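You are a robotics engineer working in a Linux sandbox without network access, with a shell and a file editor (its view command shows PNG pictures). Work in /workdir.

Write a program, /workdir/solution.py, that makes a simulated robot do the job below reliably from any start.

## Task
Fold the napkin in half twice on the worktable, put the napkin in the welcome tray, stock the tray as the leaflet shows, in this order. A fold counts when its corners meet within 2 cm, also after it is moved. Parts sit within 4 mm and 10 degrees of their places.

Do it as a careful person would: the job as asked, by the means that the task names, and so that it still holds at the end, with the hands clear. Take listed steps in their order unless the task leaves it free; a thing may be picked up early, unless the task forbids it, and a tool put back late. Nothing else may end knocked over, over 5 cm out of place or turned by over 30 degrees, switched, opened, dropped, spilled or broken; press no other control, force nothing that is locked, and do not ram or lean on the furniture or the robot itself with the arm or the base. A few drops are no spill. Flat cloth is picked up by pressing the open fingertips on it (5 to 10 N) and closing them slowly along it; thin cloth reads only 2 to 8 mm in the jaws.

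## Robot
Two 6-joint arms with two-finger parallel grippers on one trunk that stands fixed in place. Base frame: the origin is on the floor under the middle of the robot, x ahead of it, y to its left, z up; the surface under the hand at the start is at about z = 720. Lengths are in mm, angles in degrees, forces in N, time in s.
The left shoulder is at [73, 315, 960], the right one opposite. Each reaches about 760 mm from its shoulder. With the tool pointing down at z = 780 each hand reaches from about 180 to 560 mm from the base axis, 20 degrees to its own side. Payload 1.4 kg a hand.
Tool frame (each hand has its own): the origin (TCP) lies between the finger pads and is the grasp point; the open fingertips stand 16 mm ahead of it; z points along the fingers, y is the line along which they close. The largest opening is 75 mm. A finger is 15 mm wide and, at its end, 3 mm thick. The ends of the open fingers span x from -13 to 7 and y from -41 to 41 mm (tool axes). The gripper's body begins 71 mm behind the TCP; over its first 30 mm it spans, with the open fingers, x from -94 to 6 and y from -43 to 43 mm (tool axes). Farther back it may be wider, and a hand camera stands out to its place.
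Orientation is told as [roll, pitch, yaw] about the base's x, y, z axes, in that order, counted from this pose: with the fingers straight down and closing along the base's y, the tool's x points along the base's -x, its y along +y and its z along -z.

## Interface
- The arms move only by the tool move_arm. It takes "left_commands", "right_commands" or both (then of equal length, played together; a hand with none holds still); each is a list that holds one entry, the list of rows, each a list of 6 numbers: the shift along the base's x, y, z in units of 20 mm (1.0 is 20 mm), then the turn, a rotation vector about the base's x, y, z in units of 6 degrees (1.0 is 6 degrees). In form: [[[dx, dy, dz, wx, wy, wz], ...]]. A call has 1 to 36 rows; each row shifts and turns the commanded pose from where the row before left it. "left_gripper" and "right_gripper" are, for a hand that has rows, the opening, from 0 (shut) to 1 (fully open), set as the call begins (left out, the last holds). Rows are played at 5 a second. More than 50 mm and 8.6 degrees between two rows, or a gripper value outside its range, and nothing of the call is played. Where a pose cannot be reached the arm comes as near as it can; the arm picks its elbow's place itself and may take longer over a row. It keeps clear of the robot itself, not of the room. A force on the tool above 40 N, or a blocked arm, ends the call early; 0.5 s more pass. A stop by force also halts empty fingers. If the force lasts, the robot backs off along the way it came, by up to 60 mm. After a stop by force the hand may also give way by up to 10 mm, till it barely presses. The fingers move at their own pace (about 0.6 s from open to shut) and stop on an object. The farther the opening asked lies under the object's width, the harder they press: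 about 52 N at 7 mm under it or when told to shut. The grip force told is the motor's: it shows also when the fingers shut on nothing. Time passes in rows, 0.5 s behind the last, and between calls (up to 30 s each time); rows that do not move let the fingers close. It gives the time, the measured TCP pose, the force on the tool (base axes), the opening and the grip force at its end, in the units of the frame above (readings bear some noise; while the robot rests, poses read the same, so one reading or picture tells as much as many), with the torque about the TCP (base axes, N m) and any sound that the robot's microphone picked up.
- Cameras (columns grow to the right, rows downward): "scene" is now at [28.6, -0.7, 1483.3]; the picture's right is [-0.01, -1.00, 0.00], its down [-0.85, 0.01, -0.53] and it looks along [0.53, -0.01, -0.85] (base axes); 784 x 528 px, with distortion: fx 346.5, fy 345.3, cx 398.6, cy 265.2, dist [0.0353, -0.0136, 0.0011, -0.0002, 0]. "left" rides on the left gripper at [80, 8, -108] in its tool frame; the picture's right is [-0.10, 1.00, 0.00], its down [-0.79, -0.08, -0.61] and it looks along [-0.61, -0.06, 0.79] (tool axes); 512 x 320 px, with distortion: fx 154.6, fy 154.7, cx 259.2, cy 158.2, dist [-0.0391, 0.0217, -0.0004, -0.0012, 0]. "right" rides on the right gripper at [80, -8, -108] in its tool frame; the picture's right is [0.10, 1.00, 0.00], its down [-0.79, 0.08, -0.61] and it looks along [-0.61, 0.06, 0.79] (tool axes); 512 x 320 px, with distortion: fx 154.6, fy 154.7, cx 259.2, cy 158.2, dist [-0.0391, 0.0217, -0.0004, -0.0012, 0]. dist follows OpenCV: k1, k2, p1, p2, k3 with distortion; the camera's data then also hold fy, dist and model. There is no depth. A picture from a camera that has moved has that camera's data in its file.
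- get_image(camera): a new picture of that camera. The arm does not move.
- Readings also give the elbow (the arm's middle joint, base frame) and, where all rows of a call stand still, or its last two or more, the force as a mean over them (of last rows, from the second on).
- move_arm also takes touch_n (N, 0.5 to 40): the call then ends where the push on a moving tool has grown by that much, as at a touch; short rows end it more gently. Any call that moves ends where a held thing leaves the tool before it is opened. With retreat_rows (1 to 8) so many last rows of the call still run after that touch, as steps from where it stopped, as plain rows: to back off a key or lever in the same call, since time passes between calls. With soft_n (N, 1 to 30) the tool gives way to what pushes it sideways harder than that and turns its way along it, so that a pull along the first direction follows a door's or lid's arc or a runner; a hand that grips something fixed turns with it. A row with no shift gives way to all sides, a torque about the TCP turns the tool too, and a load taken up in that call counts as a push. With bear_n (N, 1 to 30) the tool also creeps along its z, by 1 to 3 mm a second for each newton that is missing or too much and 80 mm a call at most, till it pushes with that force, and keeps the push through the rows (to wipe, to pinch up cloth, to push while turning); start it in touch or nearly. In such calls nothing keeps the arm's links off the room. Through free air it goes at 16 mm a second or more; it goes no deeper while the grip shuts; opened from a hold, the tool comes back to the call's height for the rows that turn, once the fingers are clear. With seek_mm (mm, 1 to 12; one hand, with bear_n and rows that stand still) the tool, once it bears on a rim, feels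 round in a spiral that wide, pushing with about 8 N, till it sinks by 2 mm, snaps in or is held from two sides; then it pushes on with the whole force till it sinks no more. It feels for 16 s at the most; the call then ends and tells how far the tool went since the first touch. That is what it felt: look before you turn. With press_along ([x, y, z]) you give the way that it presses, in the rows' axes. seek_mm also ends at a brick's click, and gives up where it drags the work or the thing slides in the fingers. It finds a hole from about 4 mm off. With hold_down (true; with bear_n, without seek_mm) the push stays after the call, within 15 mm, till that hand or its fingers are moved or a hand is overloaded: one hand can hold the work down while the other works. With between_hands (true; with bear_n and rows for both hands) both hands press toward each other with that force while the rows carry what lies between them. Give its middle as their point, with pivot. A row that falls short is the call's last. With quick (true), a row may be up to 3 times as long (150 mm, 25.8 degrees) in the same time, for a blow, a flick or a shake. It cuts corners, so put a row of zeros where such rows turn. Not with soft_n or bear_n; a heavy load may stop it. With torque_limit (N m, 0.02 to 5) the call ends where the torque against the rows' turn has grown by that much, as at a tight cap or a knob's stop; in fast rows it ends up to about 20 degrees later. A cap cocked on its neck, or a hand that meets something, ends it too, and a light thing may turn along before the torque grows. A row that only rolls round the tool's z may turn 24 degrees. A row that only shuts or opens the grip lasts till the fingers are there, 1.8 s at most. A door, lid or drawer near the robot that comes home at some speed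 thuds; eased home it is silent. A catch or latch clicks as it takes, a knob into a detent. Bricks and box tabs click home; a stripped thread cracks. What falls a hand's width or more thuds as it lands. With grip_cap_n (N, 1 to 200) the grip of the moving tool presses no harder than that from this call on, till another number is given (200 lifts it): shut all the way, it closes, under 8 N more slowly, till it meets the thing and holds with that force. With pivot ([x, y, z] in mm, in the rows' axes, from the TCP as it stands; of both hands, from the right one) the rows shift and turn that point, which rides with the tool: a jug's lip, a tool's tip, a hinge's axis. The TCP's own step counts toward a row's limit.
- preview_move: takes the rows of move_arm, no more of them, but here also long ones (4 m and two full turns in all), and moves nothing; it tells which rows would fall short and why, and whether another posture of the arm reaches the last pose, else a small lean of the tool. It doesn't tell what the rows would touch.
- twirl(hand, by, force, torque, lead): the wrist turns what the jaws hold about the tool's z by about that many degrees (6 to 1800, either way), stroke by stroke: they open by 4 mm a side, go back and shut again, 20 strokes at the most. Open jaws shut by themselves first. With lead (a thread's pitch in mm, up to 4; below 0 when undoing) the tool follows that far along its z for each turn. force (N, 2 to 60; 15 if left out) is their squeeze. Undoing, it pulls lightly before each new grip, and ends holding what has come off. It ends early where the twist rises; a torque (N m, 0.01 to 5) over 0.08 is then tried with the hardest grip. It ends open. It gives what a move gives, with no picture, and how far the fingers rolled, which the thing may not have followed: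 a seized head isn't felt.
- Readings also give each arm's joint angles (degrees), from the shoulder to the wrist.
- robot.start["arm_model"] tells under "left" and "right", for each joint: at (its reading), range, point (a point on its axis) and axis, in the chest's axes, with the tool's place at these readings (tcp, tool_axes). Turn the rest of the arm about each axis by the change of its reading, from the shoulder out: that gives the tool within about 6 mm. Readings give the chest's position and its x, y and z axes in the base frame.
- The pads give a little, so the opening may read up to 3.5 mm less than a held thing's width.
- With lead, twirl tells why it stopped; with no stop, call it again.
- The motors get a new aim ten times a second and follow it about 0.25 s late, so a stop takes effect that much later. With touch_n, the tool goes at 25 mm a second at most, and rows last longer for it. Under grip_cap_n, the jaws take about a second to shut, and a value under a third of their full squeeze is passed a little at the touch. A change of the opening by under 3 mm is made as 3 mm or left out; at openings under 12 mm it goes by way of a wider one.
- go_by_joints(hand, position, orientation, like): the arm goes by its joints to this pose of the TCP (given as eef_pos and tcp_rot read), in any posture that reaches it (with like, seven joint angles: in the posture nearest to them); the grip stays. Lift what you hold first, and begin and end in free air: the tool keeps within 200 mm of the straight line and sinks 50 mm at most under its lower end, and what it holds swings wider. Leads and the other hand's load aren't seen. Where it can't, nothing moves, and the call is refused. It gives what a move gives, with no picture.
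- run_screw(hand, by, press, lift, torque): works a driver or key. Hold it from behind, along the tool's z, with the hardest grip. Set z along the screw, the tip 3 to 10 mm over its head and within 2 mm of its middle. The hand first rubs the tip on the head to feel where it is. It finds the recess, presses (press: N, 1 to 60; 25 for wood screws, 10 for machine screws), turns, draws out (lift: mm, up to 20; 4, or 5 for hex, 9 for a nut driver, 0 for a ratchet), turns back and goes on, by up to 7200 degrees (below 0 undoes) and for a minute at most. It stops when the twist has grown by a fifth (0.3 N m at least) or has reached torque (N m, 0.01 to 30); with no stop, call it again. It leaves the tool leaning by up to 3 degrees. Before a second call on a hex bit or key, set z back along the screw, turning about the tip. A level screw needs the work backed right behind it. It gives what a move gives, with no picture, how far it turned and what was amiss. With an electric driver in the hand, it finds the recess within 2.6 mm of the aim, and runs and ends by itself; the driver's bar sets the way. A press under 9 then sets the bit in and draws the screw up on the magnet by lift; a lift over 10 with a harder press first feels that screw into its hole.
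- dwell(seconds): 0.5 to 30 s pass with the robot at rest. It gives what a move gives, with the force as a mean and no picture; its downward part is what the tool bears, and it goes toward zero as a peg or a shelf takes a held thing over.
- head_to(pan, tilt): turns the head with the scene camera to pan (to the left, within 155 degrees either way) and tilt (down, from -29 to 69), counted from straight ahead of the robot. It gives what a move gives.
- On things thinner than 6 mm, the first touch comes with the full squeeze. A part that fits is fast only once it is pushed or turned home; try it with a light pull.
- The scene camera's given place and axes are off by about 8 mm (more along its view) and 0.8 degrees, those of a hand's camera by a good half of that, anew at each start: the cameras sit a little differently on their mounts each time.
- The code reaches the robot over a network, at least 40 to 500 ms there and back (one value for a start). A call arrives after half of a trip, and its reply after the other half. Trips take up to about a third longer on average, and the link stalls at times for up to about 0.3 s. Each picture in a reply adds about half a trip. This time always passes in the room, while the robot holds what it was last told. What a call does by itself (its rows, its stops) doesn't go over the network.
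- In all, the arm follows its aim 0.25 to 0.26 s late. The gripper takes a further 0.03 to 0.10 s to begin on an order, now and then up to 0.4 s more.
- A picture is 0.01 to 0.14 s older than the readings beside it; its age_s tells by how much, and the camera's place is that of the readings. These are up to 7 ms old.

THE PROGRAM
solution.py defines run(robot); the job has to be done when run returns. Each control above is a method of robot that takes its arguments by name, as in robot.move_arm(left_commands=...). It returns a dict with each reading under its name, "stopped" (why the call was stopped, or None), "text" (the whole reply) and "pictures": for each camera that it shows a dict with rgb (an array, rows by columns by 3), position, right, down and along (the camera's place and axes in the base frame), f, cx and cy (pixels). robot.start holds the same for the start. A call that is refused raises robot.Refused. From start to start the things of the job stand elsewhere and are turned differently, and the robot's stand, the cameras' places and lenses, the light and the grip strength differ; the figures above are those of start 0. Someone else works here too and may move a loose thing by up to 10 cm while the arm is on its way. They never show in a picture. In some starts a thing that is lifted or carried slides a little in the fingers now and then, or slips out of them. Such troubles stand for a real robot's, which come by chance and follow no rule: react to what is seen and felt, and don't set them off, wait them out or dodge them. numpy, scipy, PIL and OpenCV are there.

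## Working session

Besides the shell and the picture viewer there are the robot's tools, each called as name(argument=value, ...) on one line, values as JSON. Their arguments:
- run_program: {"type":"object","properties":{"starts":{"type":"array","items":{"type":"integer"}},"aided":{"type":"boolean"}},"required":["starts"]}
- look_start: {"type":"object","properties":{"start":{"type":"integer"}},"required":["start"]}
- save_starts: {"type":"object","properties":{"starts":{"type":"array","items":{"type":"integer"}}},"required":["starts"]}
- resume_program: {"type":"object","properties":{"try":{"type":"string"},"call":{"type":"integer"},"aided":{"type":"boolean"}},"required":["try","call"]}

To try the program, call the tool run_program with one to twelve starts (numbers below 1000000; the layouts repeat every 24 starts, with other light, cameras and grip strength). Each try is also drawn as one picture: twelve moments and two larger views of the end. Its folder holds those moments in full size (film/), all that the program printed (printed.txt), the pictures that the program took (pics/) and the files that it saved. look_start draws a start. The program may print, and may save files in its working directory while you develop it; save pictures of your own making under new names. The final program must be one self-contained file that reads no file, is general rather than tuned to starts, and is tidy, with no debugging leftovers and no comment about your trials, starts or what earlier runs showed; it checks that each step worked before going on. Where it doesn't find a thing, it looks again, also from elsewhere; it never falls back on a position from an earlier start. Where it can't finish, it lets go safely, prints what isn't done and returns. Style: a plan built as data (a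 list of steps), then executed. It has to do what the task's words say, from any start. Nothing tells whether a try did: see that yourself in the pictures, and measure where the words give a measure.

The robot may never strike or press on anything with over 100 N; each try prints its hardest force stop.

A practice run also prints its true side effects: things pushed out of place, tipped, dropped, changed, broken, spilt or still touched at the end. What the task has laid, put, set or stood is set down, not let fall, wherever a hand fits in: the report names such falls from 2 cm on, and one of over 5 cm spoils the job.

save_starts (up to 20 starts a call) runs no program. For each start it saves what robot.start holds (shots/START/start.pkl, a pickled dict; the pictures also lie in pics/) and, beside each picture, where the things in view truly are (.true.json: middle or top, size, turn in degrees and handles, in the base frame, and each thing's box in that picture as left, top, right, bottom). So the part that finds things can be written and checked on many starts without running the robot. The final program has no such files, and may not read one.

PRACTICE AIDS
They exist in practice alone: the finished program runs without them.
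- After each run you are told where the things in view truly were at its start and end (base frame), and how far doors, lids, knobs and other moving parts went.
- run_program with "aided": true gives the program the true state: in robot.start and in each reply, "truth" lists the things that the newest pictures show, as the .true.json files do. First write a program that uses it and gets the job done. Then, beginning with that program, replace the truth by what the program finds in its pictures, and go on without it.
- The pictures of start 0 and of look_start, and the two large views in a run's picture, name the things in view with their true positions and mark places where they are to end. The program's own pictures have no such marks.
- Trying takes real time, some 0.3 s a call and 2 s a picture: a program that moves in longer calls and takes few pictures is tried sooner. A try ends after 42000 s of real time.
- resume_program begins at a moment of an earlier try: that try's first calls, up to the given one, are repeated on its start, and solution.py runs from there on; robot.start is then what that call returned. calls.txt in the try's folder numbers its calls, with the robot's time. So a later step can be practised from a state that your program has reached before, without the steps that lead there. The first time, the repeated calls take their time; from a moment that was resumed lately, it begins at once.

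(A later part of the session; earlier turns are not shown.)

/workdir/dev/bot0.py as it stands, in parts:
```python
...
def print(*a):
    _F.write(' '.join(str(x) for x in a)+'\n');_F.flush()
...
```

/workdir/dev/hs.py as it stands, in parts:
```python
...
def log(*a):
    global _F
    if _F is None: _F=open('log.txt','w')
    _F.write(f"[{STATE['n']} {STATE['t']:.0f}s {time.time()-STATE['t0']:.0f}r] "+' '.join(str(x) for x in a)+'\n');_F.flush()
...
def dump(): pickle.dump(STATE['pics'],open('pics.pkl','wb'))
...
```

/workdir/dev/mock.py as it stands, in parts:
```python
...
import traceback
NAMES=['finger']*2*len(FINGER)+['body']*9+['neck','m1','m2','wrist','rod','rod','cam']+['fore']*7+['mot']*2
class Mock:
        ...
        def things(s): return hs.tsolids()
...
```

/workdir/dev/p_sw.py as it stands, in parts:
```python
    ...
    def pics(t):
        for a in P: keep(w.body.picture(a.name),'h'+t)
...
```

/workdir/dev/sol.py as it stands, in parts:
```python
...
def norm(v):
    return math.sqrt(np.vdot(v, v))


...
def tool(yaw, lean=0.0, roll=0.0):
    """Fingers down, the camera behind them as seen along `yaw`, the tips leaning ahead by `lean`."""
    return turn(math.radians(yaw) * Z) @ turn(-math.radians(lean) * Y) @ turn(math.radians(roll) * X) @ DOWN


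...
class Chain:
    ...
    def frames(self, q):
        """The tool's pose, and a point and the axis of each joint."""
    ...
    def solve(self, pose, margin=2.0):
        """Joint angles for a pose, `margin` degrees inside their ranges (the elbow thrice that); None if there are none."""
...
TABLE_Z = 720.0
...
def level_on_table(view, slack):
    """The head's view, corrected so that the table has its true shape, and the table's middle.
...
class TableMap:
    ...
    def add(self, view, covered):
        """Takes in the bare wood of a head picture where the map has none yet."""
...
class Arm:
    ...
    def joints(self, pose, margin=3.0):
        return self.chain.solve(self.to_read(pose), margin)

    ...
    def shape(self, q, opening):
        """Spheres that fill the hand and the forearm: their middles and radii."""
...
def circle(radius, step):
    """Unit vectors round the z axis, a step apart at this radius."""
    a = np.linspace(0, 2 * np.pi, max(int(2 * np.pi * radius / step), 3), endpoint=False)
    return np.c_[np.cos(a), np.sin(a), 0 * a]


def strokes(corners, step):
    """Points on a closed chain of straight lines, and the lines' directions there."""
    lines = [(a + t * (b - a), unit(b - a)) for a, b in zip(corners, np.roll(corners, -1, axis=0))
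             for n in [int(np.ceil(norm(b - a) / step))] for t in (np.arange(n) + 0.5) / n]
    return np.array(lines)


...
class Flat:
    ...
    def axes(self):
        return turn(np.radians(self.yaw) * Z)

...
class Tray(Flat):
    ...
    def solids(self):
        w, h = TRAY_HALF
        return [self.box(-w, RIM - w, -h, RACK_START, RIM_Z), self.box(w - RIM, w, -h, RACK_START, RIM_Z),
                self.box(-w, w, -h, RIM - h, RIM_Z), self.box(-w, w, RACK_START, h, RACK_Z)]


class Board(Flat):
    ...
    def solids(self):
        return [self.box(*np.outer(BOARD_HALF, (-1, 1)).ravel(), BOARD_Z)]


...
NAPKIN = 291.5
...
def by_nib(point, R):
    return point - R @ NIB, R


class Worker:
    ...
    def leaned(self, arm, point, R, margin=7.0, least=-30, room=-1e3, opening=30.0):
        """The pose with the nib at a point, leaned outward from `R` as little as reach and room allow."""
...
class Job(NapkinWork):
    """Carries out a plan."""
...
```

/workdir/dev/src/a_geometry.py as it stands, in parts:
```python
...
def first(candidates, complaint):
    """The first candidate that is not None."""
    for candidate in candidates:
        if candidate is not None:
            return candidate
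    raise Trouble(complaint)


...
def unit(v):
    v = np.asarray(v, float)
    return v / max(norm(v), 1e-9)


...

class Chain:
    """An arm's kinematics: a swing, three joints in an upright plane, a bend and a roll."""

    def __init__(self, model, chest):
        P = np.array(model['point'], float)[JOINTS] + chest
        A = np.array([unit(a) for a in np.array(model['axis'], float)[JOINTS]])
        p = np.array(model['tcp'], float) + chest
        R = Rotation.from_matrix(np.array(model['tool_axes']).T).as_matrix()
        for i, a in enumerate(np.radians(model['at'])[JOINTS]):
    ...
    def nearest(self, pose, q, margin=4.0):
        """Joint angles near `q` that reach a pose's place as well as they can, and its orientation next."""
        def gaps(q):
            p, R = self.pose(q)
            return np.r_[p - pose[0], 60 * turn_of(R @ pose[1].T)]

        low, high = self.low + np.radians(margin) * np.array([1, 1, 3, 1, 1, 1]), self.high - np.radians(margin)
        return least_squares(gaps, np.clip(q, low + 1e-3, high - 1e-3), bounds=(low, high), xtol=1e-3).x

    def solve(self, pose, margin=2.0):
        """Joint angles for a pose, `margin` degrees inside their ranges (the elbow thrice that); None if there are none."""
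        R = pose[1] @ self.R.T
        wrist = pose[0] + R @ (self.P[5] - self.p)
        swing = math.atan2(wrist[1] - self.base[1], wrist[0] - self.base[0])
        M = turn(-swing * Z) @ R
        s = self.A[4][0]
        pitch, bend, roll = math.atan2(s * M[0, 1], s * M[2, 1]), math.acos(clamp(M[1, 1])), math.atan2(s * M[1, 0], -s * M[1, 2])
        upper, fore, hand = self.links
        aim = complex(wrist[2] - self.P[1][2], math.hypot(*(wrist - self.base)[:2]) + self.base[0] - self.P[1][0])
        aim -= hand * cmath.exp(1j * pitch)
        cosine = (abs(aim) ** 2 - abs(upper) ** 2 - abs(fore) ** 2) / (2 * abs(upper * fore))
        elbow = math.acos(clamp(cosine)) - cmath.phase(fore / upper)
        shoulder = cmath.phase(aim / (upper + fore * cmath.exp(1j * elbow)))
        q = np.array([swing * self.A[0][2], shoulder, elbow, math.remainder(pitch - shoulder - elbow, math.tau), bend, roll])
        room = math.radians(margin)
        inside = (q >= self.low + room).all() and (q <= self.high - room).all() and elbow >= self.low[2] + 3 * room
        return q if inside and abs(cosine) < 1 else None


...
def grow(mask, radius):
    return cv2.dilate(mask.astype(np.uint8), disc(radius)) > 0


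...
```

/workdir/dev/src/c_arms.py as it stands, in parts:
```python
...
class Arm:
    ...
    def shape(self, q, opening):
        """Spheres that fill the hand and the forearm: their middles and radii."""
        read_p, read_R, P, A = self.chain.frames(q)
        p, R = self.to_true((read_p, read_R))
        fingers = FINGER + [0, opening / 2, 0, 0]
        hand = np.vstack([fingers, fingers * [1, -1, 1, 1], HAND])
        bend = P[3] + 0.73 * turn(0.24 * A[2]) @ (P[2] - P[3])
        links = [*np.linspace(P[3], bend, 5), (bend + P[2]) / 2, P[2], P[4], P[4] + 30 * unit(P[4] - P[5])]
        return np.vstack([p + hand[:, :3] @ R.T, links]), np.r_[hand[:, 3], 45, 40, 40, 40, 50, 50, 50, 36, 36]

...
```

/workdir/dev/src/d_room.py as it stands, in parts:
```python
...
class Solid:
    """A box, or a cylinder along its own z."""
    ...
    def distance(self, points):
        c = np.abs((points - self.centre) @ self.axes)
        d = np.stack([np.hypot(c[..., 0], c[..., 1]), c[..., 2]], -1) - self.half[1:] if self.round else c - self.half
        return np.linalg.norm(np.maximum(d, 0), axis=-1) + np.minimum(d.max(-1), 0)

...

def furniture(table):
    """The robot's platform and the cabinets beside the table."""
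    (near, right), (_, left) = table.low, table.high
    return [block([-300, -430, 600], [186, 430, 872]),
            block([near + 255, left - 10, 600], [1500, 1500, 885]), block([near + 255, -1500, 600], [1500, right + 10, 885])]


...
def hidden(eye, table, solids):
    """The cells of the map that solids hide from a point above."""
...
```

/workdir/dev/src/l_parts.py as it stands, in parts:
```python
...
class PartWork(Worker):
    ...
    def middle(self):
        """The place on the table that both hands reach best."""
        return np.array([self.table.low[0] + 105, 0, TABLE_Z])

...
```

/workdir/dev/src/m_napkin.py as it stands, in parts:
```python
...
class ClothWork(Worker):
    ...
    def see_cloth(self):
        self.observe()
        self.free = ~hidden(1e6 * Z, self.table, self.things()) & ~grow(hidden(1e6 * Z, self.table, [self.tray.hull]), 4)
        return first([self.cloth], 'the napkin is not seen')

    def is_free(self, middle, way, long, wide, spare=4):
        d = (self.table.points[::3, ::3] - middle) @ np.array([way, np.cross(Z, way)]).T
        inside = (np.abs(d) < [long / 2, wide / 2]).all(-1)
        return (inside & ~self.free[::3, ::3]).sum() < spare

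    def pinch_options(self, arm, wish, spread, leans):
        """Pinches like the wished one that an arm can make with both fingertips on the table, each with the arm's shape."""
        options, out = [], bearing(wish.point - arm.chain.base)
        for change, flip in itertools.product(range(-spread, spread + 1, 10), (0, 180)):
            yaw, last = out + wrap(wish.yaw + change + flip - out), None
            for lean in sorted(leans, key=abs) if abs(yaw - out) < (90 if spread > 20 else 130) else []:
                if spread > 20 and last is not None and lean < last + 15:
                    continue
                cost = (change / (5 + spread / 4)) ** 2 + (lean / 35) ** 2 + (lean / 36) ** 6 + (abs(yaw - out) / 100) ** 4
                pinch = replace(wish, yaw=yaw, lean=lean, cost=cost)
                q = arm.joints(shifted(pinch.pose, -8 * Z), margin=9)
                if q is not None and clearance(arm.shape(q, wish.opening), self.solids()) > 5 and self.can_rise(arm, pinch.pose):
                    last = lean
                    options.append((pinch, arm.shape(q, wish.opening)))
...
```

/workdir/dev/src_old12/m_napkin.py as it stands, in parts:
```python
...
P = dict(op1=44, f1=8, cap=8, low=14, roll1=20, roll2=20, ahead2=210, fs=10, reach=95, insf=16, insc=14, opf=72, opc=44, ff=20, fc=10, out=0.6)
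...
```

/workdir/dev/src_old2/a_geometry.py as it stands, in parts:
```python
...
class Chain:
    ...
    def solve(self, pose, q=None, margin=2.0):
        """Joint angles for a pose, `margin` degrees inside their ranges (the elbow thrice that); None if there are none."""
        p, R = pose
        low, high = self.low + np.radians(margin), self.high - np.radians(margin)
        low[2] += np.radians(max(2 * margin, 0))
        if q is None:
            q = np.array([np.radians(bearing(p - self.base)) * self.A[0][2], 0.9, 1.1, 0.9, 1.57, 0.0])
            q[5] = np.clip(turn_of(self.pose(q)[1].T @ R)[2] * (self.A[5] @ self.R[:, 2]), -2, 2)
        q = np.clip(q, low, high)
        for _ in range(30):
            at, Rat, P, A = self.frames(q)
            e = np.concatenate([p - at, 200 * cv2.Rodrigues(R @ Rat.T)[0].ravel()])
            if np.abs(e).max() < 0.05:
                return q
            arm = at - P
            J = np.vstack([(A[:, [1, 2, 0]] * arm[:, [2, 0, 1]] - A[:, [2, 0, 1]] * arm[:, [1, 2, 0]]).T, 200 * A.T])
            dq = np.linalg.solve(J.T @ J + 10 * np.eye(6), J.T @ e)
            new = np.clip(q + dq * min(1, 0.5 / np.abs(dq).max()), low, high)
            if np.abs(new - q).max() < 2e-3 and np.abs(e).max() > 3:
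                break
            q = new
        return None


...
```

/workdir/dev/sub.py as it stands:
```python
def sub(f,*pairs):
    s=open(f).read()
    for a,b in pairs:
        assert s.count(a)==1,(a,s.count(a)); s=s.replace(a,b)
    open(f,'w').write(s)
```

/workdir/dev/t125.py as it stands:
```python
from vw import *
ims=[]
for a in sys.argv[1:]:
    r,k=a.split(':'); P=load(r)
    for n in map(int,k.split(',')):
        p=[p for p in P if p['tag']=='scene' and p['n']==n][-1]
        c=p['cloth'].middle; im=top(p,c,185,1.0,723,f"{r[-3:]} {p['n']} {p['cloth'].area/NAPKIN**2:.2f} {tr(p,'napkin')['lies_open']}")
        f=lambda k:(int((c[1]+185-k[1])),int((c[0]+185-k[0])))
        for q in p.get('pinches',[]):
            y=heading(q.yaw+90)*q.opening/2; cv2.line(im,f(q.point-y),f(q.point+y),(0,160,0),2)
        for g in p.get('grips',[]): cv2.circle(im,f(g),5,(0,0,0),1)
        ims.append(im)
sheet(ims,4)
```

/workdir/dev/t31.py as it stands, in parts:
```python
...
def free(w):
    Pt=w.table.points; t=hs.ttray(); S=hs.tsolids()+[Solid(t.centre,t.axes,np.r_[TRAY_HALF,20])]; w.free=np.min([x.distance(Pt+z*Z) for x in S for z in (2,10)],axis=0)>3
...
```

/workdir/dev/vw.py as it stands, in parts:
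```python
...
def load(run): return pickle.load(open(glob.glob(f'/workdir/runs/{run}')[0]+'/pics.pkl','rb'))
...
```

```bash
cd /workdir/dev; cat > t131.py <<'E'
from mock import *
np.set_printoptions(precision=1,suppress=True)
w=Job(Mock(6)); print(np.degrees(w.left.chain.low),np.degrees(w.left.chain.high))
def g(l,r):
    S=[a.shape(a.chain.solve(by_nib(np.array(p),tool(*y)),-10),50) for a,(p,y) in zip(w.arms,(l,r))]; a,b=S
    D=np.linalg.norm(a[0][:,None]-b[0][None],axis=-1)-a[1][:,None]-b[1][None]; i,j=np.unravel_index(D.argmin(),D.shape); print(D.min().round(),NAMES[i],i,NAMES[j],j,a[0][i],b[0][j])
g(([307,-76,721],[-141,-1,3]),([552.6,-71,720],[-47,9,1.5]))
E
python t131.py; cd ../runs; grep -B12 -A1 "blocked" 084_start864/log.txt | cut -c1-190 | tail -14;  grep -B4 -A8 "blocked" 084_start884/log.txt | cut -c1-190; grep -B12 "blocked" 084_start883/log.txt | cut -c1-190|head -13
```

```text
[-148.  -88.    2.  -88.    2. -118.] [173. 118. 175.  88. 178. 118.]
[378 931s 1868r]   look left fit 0.88 innov [-0.2  0.2  1.9] [-0.   0.2 -0.2] resid [0.  0.1 0.5] at [300.  161.5 803.4] [-49.6  -0.5  -1.4] mount [-3.   3.9 -2.4] 0.95
[379 931s 1869r]   look right fit 0.78 innov [-0.2 -0.2  1. ] [0.1 0.2 0.1] resid [ 0.  -0.1  0.2] at [308.3 -91.5 802.4] [49.7 13.9  0.7] mount [ 5.8  1.2 -1.9] 0.95
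[383 945s 1900r]   grip left 2.8 11.2N nib [299.2 161.9 720.1] [-48.9  -0.1  -0.6] F [ 0.1  0.6 15.3] right 1.6 15.8N nib [309.3 -88.6 720. ] [49.8 14.8  0.1] F [-0.8 -1.  17.4]
[390 965s 1949r]   grip left 29.7 0.1N nib [300.3 178.1 724.3] [-52.2   9.6   4.8] F [0.1 0.1 1.6] right 30.6 0.1N nib [303.1 -84.2 723.7] [47.5 11.2 -1.2] F [ 0.5 -0.2  0.8]
[394 974s 1959r] OBSERVE cpu 1.2 tray [ 1.4 -1.4] 0.4 [521.0, -337.0] 166.0
[394 974s 1959r] CLOTH area 0.89 sides [268. 266. 281. 285.] blunt [ 7.  2. 10.  6.] gaps [282, 285, 271, 268, 413, 368] xy 413 z [1, 3, 1, 1]
[394 974s 1959r] PLAN 20 [('l', array([300., -67., 720.]), -140, 0), ('r', array([550., -79., 720.]), -47, 10)]
[397 992s 1971r]    ! right hand out of reach, approached as far as the arm can: row 25 (row 25: the arm would meet the other arm; short by 13.0 mm and 1.0 degrees)
[398 992s 1971r]   look left fit 0.85 innov [ 5.   8.6 -2. ] [1.2 0.3 0.2] resid [ 0. -0. -0.] at [300.5 -59.1 796.1] [-140.3   -1.    -2.8] mount [-3.   3.9 -2.4] 0.95
[399 992s 1972r]   look right fit 0.87 innov [-0.2 -0.   0. ] [ 0.  -0.1 -0.1] resid [-0. -0. -0.] at [553.6 -80.4 814. ] [-46.7  10.7   2.5] mount [ 5.8  1.2 -1.9] 0.95
[400 994s 1973r]    ! right hand out of reach, approached as far as the arm can: row 1 (row 1: the arm would meet the other arm; short by 20.0 mm and 2.0 degrees)
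[403 998s 1980r]    ! left hand out of reach, approached as far as the arm can: row 2 (row 2: the arm would meet the other arm; short by 4.0 mm and 0.0 degrees)
[404 999s 1981r]    stopped stopped in row 2 (left hand): the arm was blocked (arm near the other arm); the commanded pose is now the measured one
[406 1009s 2000r]   grip left 2.1 51.9N nib [307.  -76.1 721. ] [-141.3   -1.1    2.8] F [ 0.1  0.4 10.7] right 3.2 9.6N nib [552.6 -71.2 719.5] [-47.3   9.3   1.5] F [ 2.9  0.6 11.8]
[404 1223s 2371r] CLOTH area 0.60 sides [274. 199. 242. 199.] blunt [1. 6. 1. 7.] gaps [242, 248, 217, 218, 292, 359] xy 359 z [16, 1, 13, 20]
[404 1223s 2373r] PLAN 21 [('l', array([ 347., -155.,  720.]), -108, 30), ('r', array([ 561., -134.,  720.]), -40, 15)]
[407 1238s 2382r]    ! left hand out of reach, approached as far as the arm can: row 18 (row 18: the arm would meet the other arm; short by 22.0 mm and 0.0 degrees)
[407 1238s 2382r]    ! right hand out of reach, approached as far as the arm can: row 18 (row 18: the arm would meet the other arm; short by 10.0 mm and 1.0 degrees)
[407 1238s 2382r]    stopped stopped in row 18 (left hand): the arm was blocked (arm near the other arm); the commanded pose is now the measured one
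[415 1251s 2391r]    ! right hand out of reach, approached as far as the arm can: row 8 (row 8: the arm would meet the other arm; short by 11.0 mm and 1.0 degrees)
[417 1253s 2393r]   look left fit 0.71 innov [ 1.1 -2.5 -1.5] [ 0.2 -0.3 -0.2] resid [ 0.1 -0.3  0.1] at [ 345.4 -154.6  794.4] [-106.4   28.7   -1. ] mount [  8.7   1.8 -11.2] 0.84
[418 1253s 2393r]   look right fit 0.74 innov [-1.   0.5  0. ] [ 0.  -0.1  0. ] resid [-0.1  0.  -0. ] at [ 563.4 -134.8  795.7] [-42.3  18.3   4.4] mount [-4.2  3.9  0.4] 0.99
[424 1268s 2421r]   grip left 2.8 52.0N nib [ 361.7 -159.9  719.7] [-108.9   30.2    3.9] F [ 0.7  1.  10.7] right 3.0 5.9N nib [ 549.  -140.9  721.4] [-39.6  14.7  -3.2] F [ 3.   0.6 15.7]
[425 1270s 2428r]    ! left hand out of reach, approached as far as the arm can: row 4 (row 4: the arm would meet the other arm; short by 5.0 mm and 1.0 degrees)
[430 1288s 2477r]   grip left 29.6 0.1N nib [327.1  26.6 730.1] [-110.3    3.9   10. ] F [ 0.  -0.4  1.1] right 30.0 0.1N nib [ 328.6 -159.8  728. ] [-36.    4.8  10.1] F [-0.7 -0.6  1.5]
[435 1300s 2490r] OBSERVE cpu 1.1 tray [ 0.7 -0.8] 0.5 [562.0, -417.0] 177.0
[435 1300s 2490r] CLOTH area 0.63 sides [204. 226. 238. 282.] blunt [38.  9. 10. 12.] gaps [275, 187, 203, 182, 296, 299] xy 298 z [16, 1, 12, 17]
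[181 431s 928r] CLOTH area 0.51 sides [291. 144. 259. 175.] blunt [ 5. 11.  6.  7.] gaps [289, 276, 71, 23, 261, 308] xy 308 z [3, 4, 1, 1]
[181 431s 929r] PLAN 7 [('l', array([350., -80., 720.]), -2, 30), ('r', array([588., -86., 720.]), -17, 20)]
[183 446s 938r]    ! right hand out of reach, approached as far as the arm can: row 25 (row 25: the arm would meet the other arm; short by 16.0 mm and 1.0 degrees)
[184 447s 939r]    ! right hand out of reach, approached as far as the arm can: row 1 (row 1: the arm would meet the other arm; short by 26.0 mm and 3.0 degrees)
[185 448s 939r]    ! right hand out of reach, approached as far as the arm can: row 1 (row 1: the arm would meet the other arm; short by 23.0 mm and 3.0 degrees)
[186 449s 940r]    ! left hand out of reach, approached as far as the arm can: row 1 (row 1: the arm would meet the other arm; short by 16.0 mm and 2.0 degrees)
[195 462s 949r]    ! left hand out of reach, approached as far as the arm can: row 6 (row 6: the arm would meet the other arm; short by 12.0 mm and 0.0 degrees)
[195 462s 949r]    ! right hand out of reach, approached as far as the arm can: row 6 (row 6: the arm would meet the other arm; short by 10.0 mm and 0.0 degrees)
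[196 463s 949r]    ! left hand out of reach, approached as far as the arm can: row 1 (row 1: the arm would meet the other arm; short by 8.0 mm and 3.0 degrees)
[196 463s 949r]    ! right hand out of reach, approached as far as the arm can: row 1 (row 1: the arm would meet the other arm; short by 22.0 mm and 2.0 degrees)
[197 464s 950r]    ! left hand out of reach, approached as far as the arm can: row 1 (row 1: the arm would meet the other arm; short by 11.0 mm and 1.0 degrees)
[197 464s 950r]    ! right hand out of reach, approached as far as the arm can: row 1 (row 1: the arm would meet the other arm; short by 13.0 mm and 1.0 degrees)
[197 464s 950r]    stopped stopped in row 1 (left hand): the arm was blocked (forearm on the other arm); the commanded pose is now the measured oneTraceback (most recent call last):
  File "/workdir/dev/t131.py", line 7, in <module>
    g(([307,-76,721],[-141,-1,3]),([552.6,-71,720],[-47,9,1.5]))
    ~^^^^^^^^^^^^^^^^^^^^^^^^^^^^^^^^^^^^^^^^^^^^^^^^^^^^^^^^^^^
  File "/workdir/dev/t131.py", line 5, in g
    S=[a.shape(a.chain.solve(by_nib(np.array(p),tool(*y)),-10),50) for a,(p,y) in zip(w.arms,(l,r))]; a,b=S
       ~~~~~~~^^^^^^^^^^^^^^^^^^^^^^^^^^^^^^^^^^^^^^^^^^^^^^^^^^^^
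  File "/workdir/dev/sol.py", line 546, in shape
    read_p, read_R, P, A = self.chain.frames(q)
                           ~~~~~~~~~~~~~~~~~^^^
  File "/workdir/dev/sol.py", line 124, in frames
    R = R @ turn(q[i] * self.A[i])
                 ~^^^
TypeError: 'NoneType' object is not subscriptable
```

```bash
cd /workdir/dev; cat > t131.py <<'E'
from mock import *
import glob,re
np.set_printoptions(precision=0,suppress=True)
w=Job(Mock(6)); R=[]
def shp(a,p,yaw,lean):
    pose=w.leaned(a,np.array(p,float),tool(yaw,lean),1.0); q=a.joints(pose,1); c,r=a.shape(q,50); P=a.chain.frames(q)[2]
    return np.vstack([c,np.linspace(P[1],P[2],5)[:4]]),np.r_[r,[50]*4]
N=NAMES+['upper']*4
for f in sorted(glob.glob('/workdir/runs/0[678][074]_*/log.txt')):
    if f[14:17] not in('067','074','084'): continue
    L=open(f).read().split('PLAN')[1:]
    for s in L:
        h=s.split('\n')[0]; m=re.findall(r'array\(\[ *([-\d.]+), +([-\d.]+), +([-\d.]+) *\]\), (-?\d+), (-?\d+)',h)
        if len(m)!=2: continue
        pre=s.split('grip left')[0]; bad='meet the other' in pre or 'blocked' in pre
        try: a,b=[shp(arm,x[:3],float(x[3]),float(x[4])) for arm,x in zip(w.arms,m)]
        except Trouble: continue
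        D=np.linalg.norm(a[0][:,None]-b[0][None],axis=-1)-a[1][:,None]-b[1][None]; i,j=np.unravel_index(D.argmin(),D.shape)
        R.append((round(D.min()),round(D[:-4,:-4].min()),bad,N[i],N[j],f[14:17]+f[23:26],[x[:2]+x[3:] for x in m]))
print(len(R))
for r in sorted(R):
    if r[2] or r[0]<30: print(*r[:6],str(r[6]).replace("'",''))
E
python t131.py | cut -c1-150 | head -70
```

```text
408
10 10 False fore fore 067662 [(253., 61., -67, 0), (475., 90., 76, 20)]
10 10 False mot m2 067662 [(294., 121., -38, 0), (518., 58., 27, 20)]
12 35 True fore upper 067632 [(286., -156., -138, 5), (548., -160., -35, 25)]
14 14 True fore fore 067628 [(363., -121., -108, 20), (626., -93., 7, 30)]
15 15 False fore mot 084878 [(415., -77., -75, 5), (299., -52., 54, 30)]
15 15 False mot fore 067662 [(356., 115., -34, 30), (513., 153., 67, 35)]
17 17 True mot fore 084883 [(381., -110., -107, 25), (611., -98., -7, 25)]
18 18 False mot m1 067634 [(480., 99., 10, 40), (472., -90., 66, 0)]
18 18 False mot m1 084878 [(366., 188., -66, 15), (534., 140., 52, 35)]
18 18 False mot m2 067632 [(298., 61., -46, 0), (467., -34., 33, 5)]
20 20 False fore mot 067662 [(512., -99., -68, 25), (378., -106., 33, 30)]
20 20 False mot wrist 084878 [(262., 113., -73, 30), (404., 113., 54, 10)]
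21 21 False fore mot 084878 [(556., -73., -35, 30), (299., -70., 44, 0)]
21 21 False mot fore 084875 [(438., -113., -90, 40), (687., -111., 11, 40)]
21 21 False mot m1 067634 [(482., 101., 10, 40), (478., -89., 66, 0)]
21 21 False mot mot 067649 [(520., -40., -14, 20), (479., -144., -46, 0)]
22 22 False body mot 074734 [(457., -126., -83, 40), (335., -131., 92, 30)]
22 22 False fore mot 084878 [(532., -108., -41, 30), (282., -125., 50, 0)]
23 23 False body finger 067626 [(562., 131., 11, 10), (541., 25., 80, 30)]
23 23 False fore mot 067653 [(562., -32., -68, 30), (401., -9., 37, 30)]
24 24 False body finger 067640 [(462., 78., 7, 0), (444., -24., 73, 30)]
24 24 False finger body 067632 [(514., -74., -106, 35), (493., -172., -35, 15)]
24 24 False finger cam 084877 [(331., 174., -111, 30), (362., 67., -25, 0)]
24 24 False fore mot 084883 [(588., -85., -52, 40), (347., -79., 20, 15)]
24 24 False mot fore 084878 [(277., 141., -47, 0), (530., 116., 44, 30)]
24 24 False mot m1 067651 [(434., 93., 9, 40), (441., -97., 68, 0)]
24 24 False mot m1 074730 [(485., 100., 4, 30), (473., -89., 59, 0)]
24 24 False mot m1 074747 [(425., 94., 9, 40), (435., -96., 69, 0)]
25 25 False body finger 067634 [(561., 28., 6, 20), (541., -74., 83, 35)]
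25 25 False body finger 084870 [(559., 72., 15, 20), (540., -34., 92, 35)]
25 25 False body finger 084883 [(460., 132., -63, 0), (375., 119., -9, 35)]
25 25 False cam finger 067662 [(463., 129., 14, 0), (443., 26., 71, 30)]
25 25 False finger finger 084864 [(523., 86., -22, 20), (502., -21., -47, 0)]
25 25 False m1 mot 067624 [(440., 135., -64, 0), (443., -55., -6, 40)]
25 25 False m1 mot 074720 [(440., 136., -65, 0), (441., -54., -6, 40)]
25 25 False mot m1 074745 [(434., 59., 7, 40), (439., -131., 66, 0)]
25 25 False mot m1 074747 [(434., 95., 8, 40), (441., -95., 68, 0)]
25 25 False mot mot 084870 [(434., 181., -88, 0), (440., -66., 92, 5)]
26 26 False body finger 074730 [(562., 29., 3, 20), (540., -75., 79, 35)]
26 26 False fore fore 074720 [(360., -68., -126, 30), (570., -43., 27, 20)]
26 26 False m1 mot 067653 [(435., 113., -65, 0), (438., -77., -5, 40)]
26 26 False mot fore 067628 [(339., 37., -39, 15), (598., 60., 60, 40)]
26 26 False mot m1 074745 [(430., 55., 6, 40), (434., -135., 66, 0)]
27 27 False body finger 067624 [(543., -83., -88, 40), (409., -70., 77, 30)]
27 27 False body finger 074756 [(502., 194., 21, 0), (478., 88., 19, 35)]
27 27 False finger rod 074749 [(513., 77., -87, 30), (495., -25., -37, 5)]
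27 27 False fore fore 067653 [(564., -38., -51, 30), (322., -47., 49, 0)]
27 27 False fore fore 074734 [(545., -35., -38, 25), (299., -42., 33, 0)]
27 27 False m1 mot 067624 [(438., 137., -64, 0), (439., -53., -5, 40)]
27 27 False mot fore 084864 [(339., 75., -12, 20), (583., 22., -12, 35)]
28 28 False cam finger 067651 [(513., 79., 15, 5), (491., -25., 79, 35)]
28 28 False cam finger 084878 [(377., 64., -11, 0), (315., -24., 44, 30)]
28 28 False finger body 074720 [(331., 107., -31, 30), (465., 143., 90, 35)]
28 28 False finger body 074745 [(513., -26., -97, 35), (495., -124., -32, 0)]
28 28 False finger body 084875 [(519., -14., -104, 35), (498., -117., -35, 5)]
28 28 False finger cam 074745 [(516., -36., -103, 35), (485., -135., -42, 0)]
28 28 False finger finger 067649 [(444., -20., -57, 40), (502., -108., 123, 30)]
28 28 False m1 mot 084864 [(445., 144., -62, 0), (448., -46., -5, 40)]
28 28 False mot m1 067649 [(445., 76., -2, 30), (435., -114., 56, 0)]
28 28 True fore mot 067640 [(518., -117., -56, 35), (273., -117., 47, 0)]
29 29 False body finger 067665 [(514., 130., 8, 0), (494., 25., 71, 30)]
29 29 False body finger 074747 [(514., 80., 18, 20), (493., -24., 83, 35)]
29 29 False finger body 084883 [(574., 28., -87, 35), (551., -74., -40, 10)]
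29 29 False finger finger 067626 [(462., 91., -65, 40), (506., -5., 115, 30)]
29 29 False finger finger 074761 [(459., 171., -118, 20), (406., 72., 62, 45)]
29 29 False m1 mot 084878 [(526., -113., -62, 30), (352., -169., 62, 15)]
29 29 False mot m1 067628 [(487., 91., 8, 40), (487., -99., 63, 0)]
29 29 False mot mot 084870 [(439., 179., -88, 0), (446., -71., 92, 5)]
29 29 True fore fore 084870 [(571., 172., 36, 15), (355., 176., 110, 25)]
```

```bash
cd /workdir/dev; sed -i 's/if r\[2\] or r\[0\]<30:/if r[2]:/' t131.py; python t131.py | cut -c1-150 | head -30
```

```text
408
12 35 True fore upper 067632 [(286., -156., -138, 5), (548., -160., -35, 25)]
14 14 True fore fore 067628 [(363., -121., -108, 20), (626., -93., 7, 30)]
17 17 True mot fore 084883 [(381., -110., -107, 25), (611., -98., -7, 25)]
28 28 True fore mot 067640 [(518., -117., -56, 35), (273., -117., 47, 0)]
29 29 True fore fore 084870 [(571., 172., 36, 15), (355., 176., 110, 25)]
32 32 True mot fore 084883 [(364., -105., -127, 30), (619., -110., -23, 25)]
33 33 True fore fore 084864 [(300., -67., -140, 0), (550., -79., -47, 10)]
38 38 True cam cam 084884 [(473., -7., 45, 0), (323., 3., 105, 15)]
42 42 True fore fore 084884 [(347., -155., -108, 30), (561., -134., -40, 15)]
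48 48 True fore fore 074720 [(564., 159., 46, 5), (320., 138., -28, 0)]
48 48 True mot fore 084883 [(350., -80., -2, 30), (588., -86., -17, 20)]
```

```bash
cd /workdir/dev; cat > t132.py <<'E'
from vw import *
import collections
np.set_printoptions(precision=0,suppress=True)
D=pickle.load(open('states.pkl','rb')); R=collections.defaultdict(list)
for d in D: R[d['run']].append(d)
for r,L in R.items():
    d=L[0]; c=d['cloth'].middle; x=[np.linalg.norm((d['oc']-q.point)[:,:2],axis=1) for q in d['pin']]
    print(r,' '.join(f"{(q.point-c)[:2]}c{k.argmin()}:{k.min():.0f}" for q,k in zip(d['pin'],x)),' '.join(f"{e['after'] or 0:.2f}"[2:] for e in L[:9]))
print([(e['oc']-e['cloth'].middle).round().tolist() for e in (R['084875'][0],R['084884'][0],R['074720'][0])])
E
python t132.py; python t125.py 084_start875:16 084_start884:16 084_start864:16 2>&1 | tail -2
```

```text
060480 [47.3 37.4]c0:71 [ 29.2 -66. ]c1:19 36 71 53 49 70
060489 [-0.2 84.4]c3:9 [ 48.7 -37.9]c1:42 50 59 86 79 89 83
060503 [48.4 36.3]c0:62 [ 31.2 -62.8]c1:22 63 53 50 49 55 68 78
060507 [ 0.4 84. ]c3:9 [ 46.9 -36.5]c1:43 55 72 85 47 40 34 44 48
060514 [-0.1 84.5]c3:13 [ 47.7 -36.8]c1:39 57 95 48 48 48 41 43 76 46
060525 [ 0.6 84.3]c3:7 [ 47.6 -36.8]c1:46 56 91 34 30 60 82 48 42 56
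060532 [47.6 35.5]c0:65 [ 24.8 -65.1]c1:22 53 88 30 26 41 51 64 95
060546 [ 0.6 84.2]c3:5 [ 45.9 -37.8]c1:48 53 54 52 77 96 56 81
060554 [ 1.4 81.3]c3:5 42 37 44 58 58 78 79
060557 [ 0.7 83.3]c3:10 [ 46.1 -37.5]c1:45 54 80 47 46 47 46 70 92 49
060567 [-0.1 84.1]c3:9 [ 47.7 -38.6]c1:41 51 75 90 57 31 72
067624 [49.3 39. ]c0:69 [ 28.8 -66. ]c1:20 51 92 60 84 91 95
067626 [48.1 38.6]c0:62 [ 27.4 -68. ]c1:20 61 92 34 32 50 86 91
067628 [47.8 34.7]c0:63 [ 26.2 -64.8]c1:15 53 87 93 93 26 20 44 67 00
067632 [49.5 35.2]c0:64 [ 28.8 -62.6]c1:19 63 86 90 90 96 49 53 78 90
067634 [47.7 37.2]c0:67 [ 27.2 -64.6]c1:21 79 89 54 90
067640 [47.6 37.1]c0:67 [ 29.6 -65.1]c1:11 61 87 84 79 82 81 82 73 76
067649 [46.6 35.4]c0:63 [ 28.8 -63.5]c1:20 20 67 89 95 91 94 96
067651 [48.6 37.6]c0:62 [ 26.  -65.9]c1:23 21 60 97 44 72 90 93 89 00
067653 [48.6 38. ]c0:67 [ 29.3 -66.2]c1:20 63 91 30 42 61 93
067657 [47.4 33.3]c0:66 [ 31.  -62.6]c1:19 72 73 91 35 36 61 58 56 00
067662 [48.4 37.4]c0:68 [ 28.4 -66.1]c1:17 61 59 57 54 31 53 54 62 53
067665 [49.4 38.9]c3:69 [ 28.9 -66.6]c1:23 73 86 87 87 95 94 95 51 49
074720 [49.7 37.9]c0:67 [ 28.3 -65.8]c1:22 80 93 60 73 73 86 79 00
074722 [49.8 38. ]c0:66 [ 25.3 -66.7]c1:24 53 93 74 88 91 85 00
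074724 [50.  35.6]c0:61 [ 26.6 -65.5]c1:17 51 90 86 84 85 78 83 82 85
074727 [49.1 33.8]c0:58 [ 30.  -62.3]c1:19 67 86 95 41 55 95 39 00
074730 [49.3 37.3]c0:68 [ 27.2 -66.4]c1:16 80 74 96 59 86 84 00
074734 [49.4 39.1]c0:66 [ 30.2 -66.8]c1:14 20 54 37 34 37 38 33 53 92
074745 [49.  34.8]c0:57 [ 31.7 -62.9]c1:21 20 58 86 91 91 73 90 96
074747 [49.4 38.6]c0:68 [ 28.6 -65.3]c1:16 57 89 94 73 93
074749 [48.4 35.8]c0:64 [ 30.7 -65.7]c1:19 36 70 86 91 96 88 94 89 94
074752 [47.1 37.1]c3:63 [ 30.4 -62.5]c1:31 26 42 70 77 84 87 28 41 39
074756 [47.3 37.7]c3:65 [ 28.7 -67.3]c1:24 84 85 84 90 86 92 88 90 87
074761 [49.2 39.9]c0:66 [ 28.3 -67.4]c1:18 76 88 93 96 51 44 41 40 00
084864 [50.2 39.4]c0:68 [ 29.2 -66.9]c1:17 68 91 94 58 84 97 38 43 52
084870 [49.8 38.3]c0:67 [ 30.2 -67.7]c1:18 79 93 80 95 89 96 88 98 90
084875 [50.5 37.8]c0:65 [ 28.9 -64.4]c1:21 21 49 43 43 42 43 39 52 45
084877 [-69.  -24.6]c2:18 32 44 46 46 45 43 43 44 48
084878 [48.6 38.1]c0:65 [ 31.1 -66.9]c1:19 82 82 80 76 37 50 65 75 72
084883 [48.2 35.8]c0:61 [ 25.6 -66. ]c1:23 72 90 44 51 48 52 52 40 63
084884 [-0.1 81.6]c3:17 [ 47.  -40.1]c1:34 53 66 40 23 38 55 35 52 49
[[[0.0, -4.0, 0.0], [41.0, -82.0, 5.0], [-61.0, -36.0, 1.0], [2.0, 90.0, 1.0]], [[-1.0, 4.0, 0.0], [40.0, -74.0, 5.0], [-62.0, -28.0, 1.0], [1.0, 98.0, 1.0]], [[-1.0, -6.0, 0.0], [40.0, -84.0, 5.0], [-62.0, -38.0, 1.0], [1.0, 88.0, 1.0]]]
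```

```bash
cd /workdir/dev; cp -r src src_old14; python - <<'E'
from vw import *
H=pickle.load(open('heads.pkl','rb')); have={h['n']%24 for h in H}; print(H[0].keys(),sorted(set(range(24))-have))
for r in sorted(glob.glob('/workdir/runs/08[34]_*'))+sorted(glob.glob('/workdir/runs/074_*')):
    n=int(r.split('start')[-1])
    if n%24 in have: continue
    try: P=pickle.load(open(r+'/pics.pkl','rb'))
    except Exception: continue
    p=[p for p in P if p['tag']=='scene'][0]; _,mid=level_on_table(p['view'],50); H.append(dict(n=n,view=p['view'],mid=mid,truth=p['truth'])); have.add(n%24); print(n,mid)
pickle.dump(H,open('heads.pkl','wb'))
E
grep -n "def way_aside" -B2 -A32 src/l_parts.py; grep -n "def spots" -A25 src/l_parts.py; grep -n "def solids" -A9 src/f_things.py | cut -d- -f2- | head -50
```

```text
dict_keys(['n', 'raw', 'view', 'mid', 'd']) [6, 11, 13, 19, 20]
846 [716.    0.7]
851 [ 669.3 -106. ]
853 [656.8 -61.6]
883 [722.4 -54.8]
884 [ 707.9 -161.1]
229-        return min(found, key=lambda choice: choice[0], default=(0, None))[1]
230-
231:    def way_aside(self, part, wish):
232-        """A move that takes a part to a free spot near a point."""
233-        return (self.plan(self.arms, part, self.standing_goals(wish, part))
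234-                or self.plan(self.arms, part, self.lying_goals(part.kind, wish, part) * part.lying))
235-
236-    @staticmethod
237-    def tipped(kind, seat):
238-        """Poses of a part that leans on the rim of a pocket."""
239-        return [(seat[0] + kind.profile[1][1] * math.sin(math.radians(tilt)) * Z - 0.2 * tilt * way, turn(math.radians(tilt) * np.cross(Z, way)) @ seat[1])
240-                for tilt in (15, 35, 55) for way in map(heading, range(0, 360, 30))]
241-
242-    def sighting(self, view, hand, part, guesses=(), itself=None):
243-        """A part near where it is expected in a hand's picture."""
244-        others = np.any([hand & False] + [other.pixels(view) for other in self.parts if other is not itself
245-                                          and norm(other.middle - part.middle) < 120], axis=0)
246-        votes = Votes(view, self.table, 45, hand | others & ~part.pixels(view), grow(silhouette(view, self.board.solids()), 2))
247-        return close_sighting(votes, part, guesses, self.floor, hand)
248-
249-    def sight(self, arm, part):
250-        """Looks at a loose part from above and corrects what is known of it."""
251-        view, seats = self.look(arm), [Tray.seat(self.tray.rack, pocket) for pocket in range(len(POCKETS)) if pocket not in self.seated]
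252-        guesses = [pose for seat in seats if norm(flat(seat[0] - part.middle)) < 30 for pose in [seat] + self.tipped(part.kind, seat)]
253-        seen = self.sighting(view, arm.own_pixels(), part, guesses, part)
254-        HOOK('sight', part, seen, view)
255-        if seen.score * seen.fit < 200 and (seen.fit < 0.45 or seen.score < 60):
256-            raise Trouble(f'the {part.kind.name} is not where it was seen')
257-        part.pose = seen.pose
258-        if seen.pose[1][2, 2] > 0.993:
259-            part.pose = seen.middle - seen.kind.height / 2 * Z, turn(np.radians(bearing(seen.pose[1][:, 0])) * Z)
260-
261-    def pick(self, part, planner):
262-        """Takes a part for the present move, or for a new one from the planner if it lies differently. Returns the arm and the goal."""
263-        for _ in range(4):
174:    def spots(self, wish, part=None, count=10, apart=45):
175-        """Free spots of the table with their costs, roomy ones near a wished point first."""
176-        points = self.table.points[25:190:8, 40:-40:8].reshape(-1, 3) + 15 * Z
177-        room = np.min([solid.distance(points - 10 * Z) for solid in self.things(part) + [self.tray.hull]], axis=0)
178-        if self.cloth:
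179-            outline = self.cloth.outline[:, :2].astype(np.float32)
180-            room = np.minimum(room, [-cv2.pointPolygonTest(outline, tuple(p[:2]), True) for p in points])
181-        costs = np.linalg.norm(points[:, :2] - wish[:2], axis=1) / 150 + (np.maximum(90 - room, 0) / 35) ** 2 + 1e3 * (room < 38)
182-        found = []
183-        for i in np.argsort(costs):
184-            if len(found) < count and costs[i] < 1e3 and all(norm(flat(points[i] - other)) > apart for _, other in found):
185-                found.append((costs[i], at_height(points[i], TABLE_Z)))
186-        return found
187-
188-    @property
189-    def middle(self):
190-        """The place on the table that both hands reach best."""
191-        return np.array([self.table.low[0] + 105, 0, TABLE_Z])
192-
193-    def standing_goals(self, wish, part=None, **options):
194-        return [Goal((spot, np.eye(3)), ANY_SPIN, cost) for cost, spot in self.spots(wish, part, **options)]
195-
196-    def lying_goals(self, kind, wish, part=None):
197-        return [Goal((p[0], R), spins_of(kind), cost) for cost, spot in self.spots(wish, part, 3, 70) for yaw in range(0, 360, 30)
198-                for p, R in [resting(kind, True, self.floor)(spot[None], yaw)]]
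199-
127:    def solids(self):
        w, h = TRAY_HALF
        return [self.box(-w, RIM - w, -h, RACK_START, RIM_Z), self.box(w - RIM, w, -h, RACK_START, RIM_Z),
                self.box(-w, w, -h, RIM - h, RIM_Z), self.box(-w, w, RACK_START, h, RACK_Z)]


class Board(Flat):
    """The pantry board on which the parts wait."""
    COLOUR, KEY, REACH = 'felt', BOARD_Z * Z, 84
    YAWS = [range(-180, 0, 10)]
-
156:    def solids(self):
        return [self.box(*np.outer(BOARD_HALF, (-1, 1)).ravel(), BOARD_Z)]


class Leaflet(Flat):
    """The leaflet, which leans back from its lower edge."""
    COLOUR, KEY, REACH = 'paper', (TABLE_Z + 4) * Z + LEAFLET_SIZE[1] / 2 * LEAFLET_UP, 156
    YAWS = [range(-130, -49, 8)]
    SHEET = rectangle(*np.outer(LEAFLET_SIZE, (-0.5, 0.5)).ravel())

-
182:    def solids(self):
        back = np.cross(LEAFLET_UP, X)
        return [Solid(self.at(*(self.KEY + 20 * back)), self.axes @ np.array([X, LEAFLET_UP, -back]).T, np.r_[LEAFLET_SIZE, 40] / 2)]


@dataclass(eq=False)
class Part:
    """A part with the pose of its foot."""
    kind: Kind
    pose: tuple
-
203:    def solids(self):
        (p, R), (top, _, _), radius = self.pose, self.kind.profile[-1], self.kind.widest
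        solids = [Solid(p + R[:, 2] * top / 2, R, np.array([radius, radius, top / 2]), True)]
        if self.kind.slab:
            half = np.array([np.max(self.kind.slab[0], axis=0)[0], self.kind.slab[1] / 2, (self.kind.height - top) / 2])
            solids.append(Solid(p + R[:, 2] * (top + half[2]), R, half))
        return solids

    def seen_from(self, view):
        return (view.p - self.pose[0]) @ self.pose[1]
```

```bash
cd /workdir/dev; python - <<'E'
from sub import sub
sub('src/a_geometry.py',
('''        """Joint angles for a pose, `margin` degrees inside their ranges (the elbow thrice that); None if there are none."""''',
 '''        """Joint angles for a pose, `margin` degrees inside their ranges and with the elbow bent; None if there are none."""'''),
("and elbow >= self.low[2] + 3 * room","and elbow >= least_elbow(margin)"),
("""        low, high = self.low + np.radians(margin) * np.array([1, 1, 3, 1, 1, 1]), self.high - np.radians(margin)
""","""        low, high = self.low + np.radians(margin), self.high - np.radians(margin)
        low[2] = least_elbow(margin)
"""),
("class Chain:",'''def least_elbow(margin):
    """A nearly straight arm reads its own friction as a large force."""
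    return math.radians(np.interp(margin, [0, 1, 3, 11], [0, 26, 33, 43]))


class Chain:'''))
sub('src/c_arms.py',
("(bend + P[2]) / 2, P[2], P[4], P[4] + 30 * unit(P[4] - P[5])]","*np.linspace(bend, P[2], 3)[1:], *np.linspace(P[2], P[1], 4)[1:3], P[4], P[4] + 30 * unit(P[4] - P[5])]"),
("np.r_[hand[:, 3], 45, 40, 40, 40, 50, 50, 50, 36, 36]","np.r_[hand[:, 3], 45, 48, 50, 50, 60, 60, 60, 55, 55, 36, 36]"),
("Spheres that fill the hand and the forearm","Spheres that fill the hand and the arm"))
sub('mock.py',("['fore']*7","['fore']*7+['upper']*2"))
sub('src/m_napkin.py',
("""        self.free = ~hidden(1e6 * Z, self.table, self.things()) & ~grow(hidden(1e6 * Z, self.table, [self.tray.hull]), 4)
        return first([self.cloth], 'the napkin is not seen')

    def is_free(self, middle, way, long, wide, spare=4):
        d = (self.table.points[::3, ::3] - middle) @ np.array([way, np.cross(Z, way)]).T
        inside = (np.abs(d) < [long / 2, wide / 2]).all(-1)
        return (inside & ~self.free[::3, ::3]).sum() < spare
""",'''        return first([self.cloth], 'the napkin is not seen')

    @staticmethod
    def room_around(solids, middle, way, long, wide):
        """How far solids are from a rectangle on the table; below zero where they reach into it."""
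        outline = np.vstack([footprint(solid) for solid in solids])
        return Solid(middle, np.array([way, np.cross(Z, way), Z]).T, np.array([long / 2, wide / 2, 1e3])).distance(outline).min()

    def is_free(self, middle, way, long, wide):
        return self.room_around(self.things() + [self.tray.hull], middle, way, long, wide) > 0

    @property
    def lane(self):
        """The middle of the place between the tray and the board on which the open napkin is worked."""
        def merit(middle):
            tray, board = (self.room_around(solids, middle, X, NAPKIN + 40, NAPKIN) for solids in ([self.tray.hull], self.board.solids()))
            return min(tray - 8, board + 4, 40) - abs(middle[1]) / 8

        return max((np.array([max(self.table.low[0] + 168, 420), y, TABLE_Z]) for y in range(-220, 221, 4)), key=merit)
'''))
sub('src/d_room.py',
("def furniture(table):",'''def footprint(solid):
    """Points along the outline of the patch of table that lies under a solid."""
    corners = solid.corners()
    if solid.round:
        corners = solid.centre + np.vstack([circle(solid.half[0], 8) * solid.half[0] + end * solid.half[2] * Z for end in (-1, 1)]) @ solid.axes.T
    hull = cv2.convexHull(corners[:, :2].astype(np.float32))[:, 0].astype(float)
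    return strokes(np.c_[hull, np.full(len(hull), TABLE_Z)], 10)[:, 0]


def furniture(table):'''))
E
grep -n "def strokes" -A10 src/*.py | cut -d- -f3-; grep -n "def circle" -A5 src/*.py | cut -d- -f3-; grep -n "def first" -A9 src/*.py | cut -d- -f3-; sed -n 60,173p src/l_parts.py | grep -n "def " ; sed -n '/    def make(/,/    def make_room/p' src/l_parts.py
```

```text
src/e_models.py:143:def strokes(corners, step):
    """Points on a closed chain of straight lines, and the lines' directions there."""
    lines = [(a + t * (b - a), unit(b - a)) for a, b in zip(corners, np.roll(corners, -1, axis=0))
             for n in [int(np.ceil(norm(b - a) / step))] for t in (np.arange(n) + 0.5) / n]
    return np.array(lines)


@dataclass(eq=False)
class Kind:
    """A part's shape above the middle of its foot: a turned profile of (height, radius, colour up to there),
    and perhaps a slab (outline in x and z, thickness, colour). Lying, its foot is at `rest` = (height, tilt).
src/e_models.py:137:def circle(radius, step):
    """Unit vectors round the z axis, a step apart at this radius."""
    a = np.linspace(0, 2 * np.pi, max(int(2 * np.pi * radius / step), 3), endpoint=False)
    return np.c_[np.cos(a), np.sin(a), 0 * a]


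src/a_geometry.py:32:def first(candidates, complaint):
    """The first candidate that is not None."""
    for candidate in candidates:
        if candidate is not None:
            return candidate
    raise Trouble(complaint)


def norm(v):
    return math.sqrt(np.vdot(v, v))
2:def holds(kind):
8:def above(pose, by):
13:def spins_of(kind):
18:def sits_in(part, seat):
57:    def reach(self, arm, hold, pose, spins, solids, spares=(24, 14, 8), margin=6.0):
82:    def room_above(arm, q, pose, opening, solids):
91:    def reach_goal(self, arm, hold, goal, solids, margin=6.0):
94:    def hold_cost(self, hold):
97:    def plan(self, arms, part, goals, useful=lambda pose: True):
    def make(self, part, planner):
        """Makes the move that a planner gives for a part. Tells whether there was one."""
        self.move = planner()
        if not self.move:
            return False
        try:
            arm, goal = self.pick(part, planner)
            (self.set_down if goal.pocket is None else self.insert)(arm, goal)
            self.failed_holds = ()
        except Trouble:
            self.failed_holds += (self.move.hold,)
            for arm in self.arms:
                self.rid_of(arm)
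            raise
        return True

    def make_room(self, place, but=None):
```

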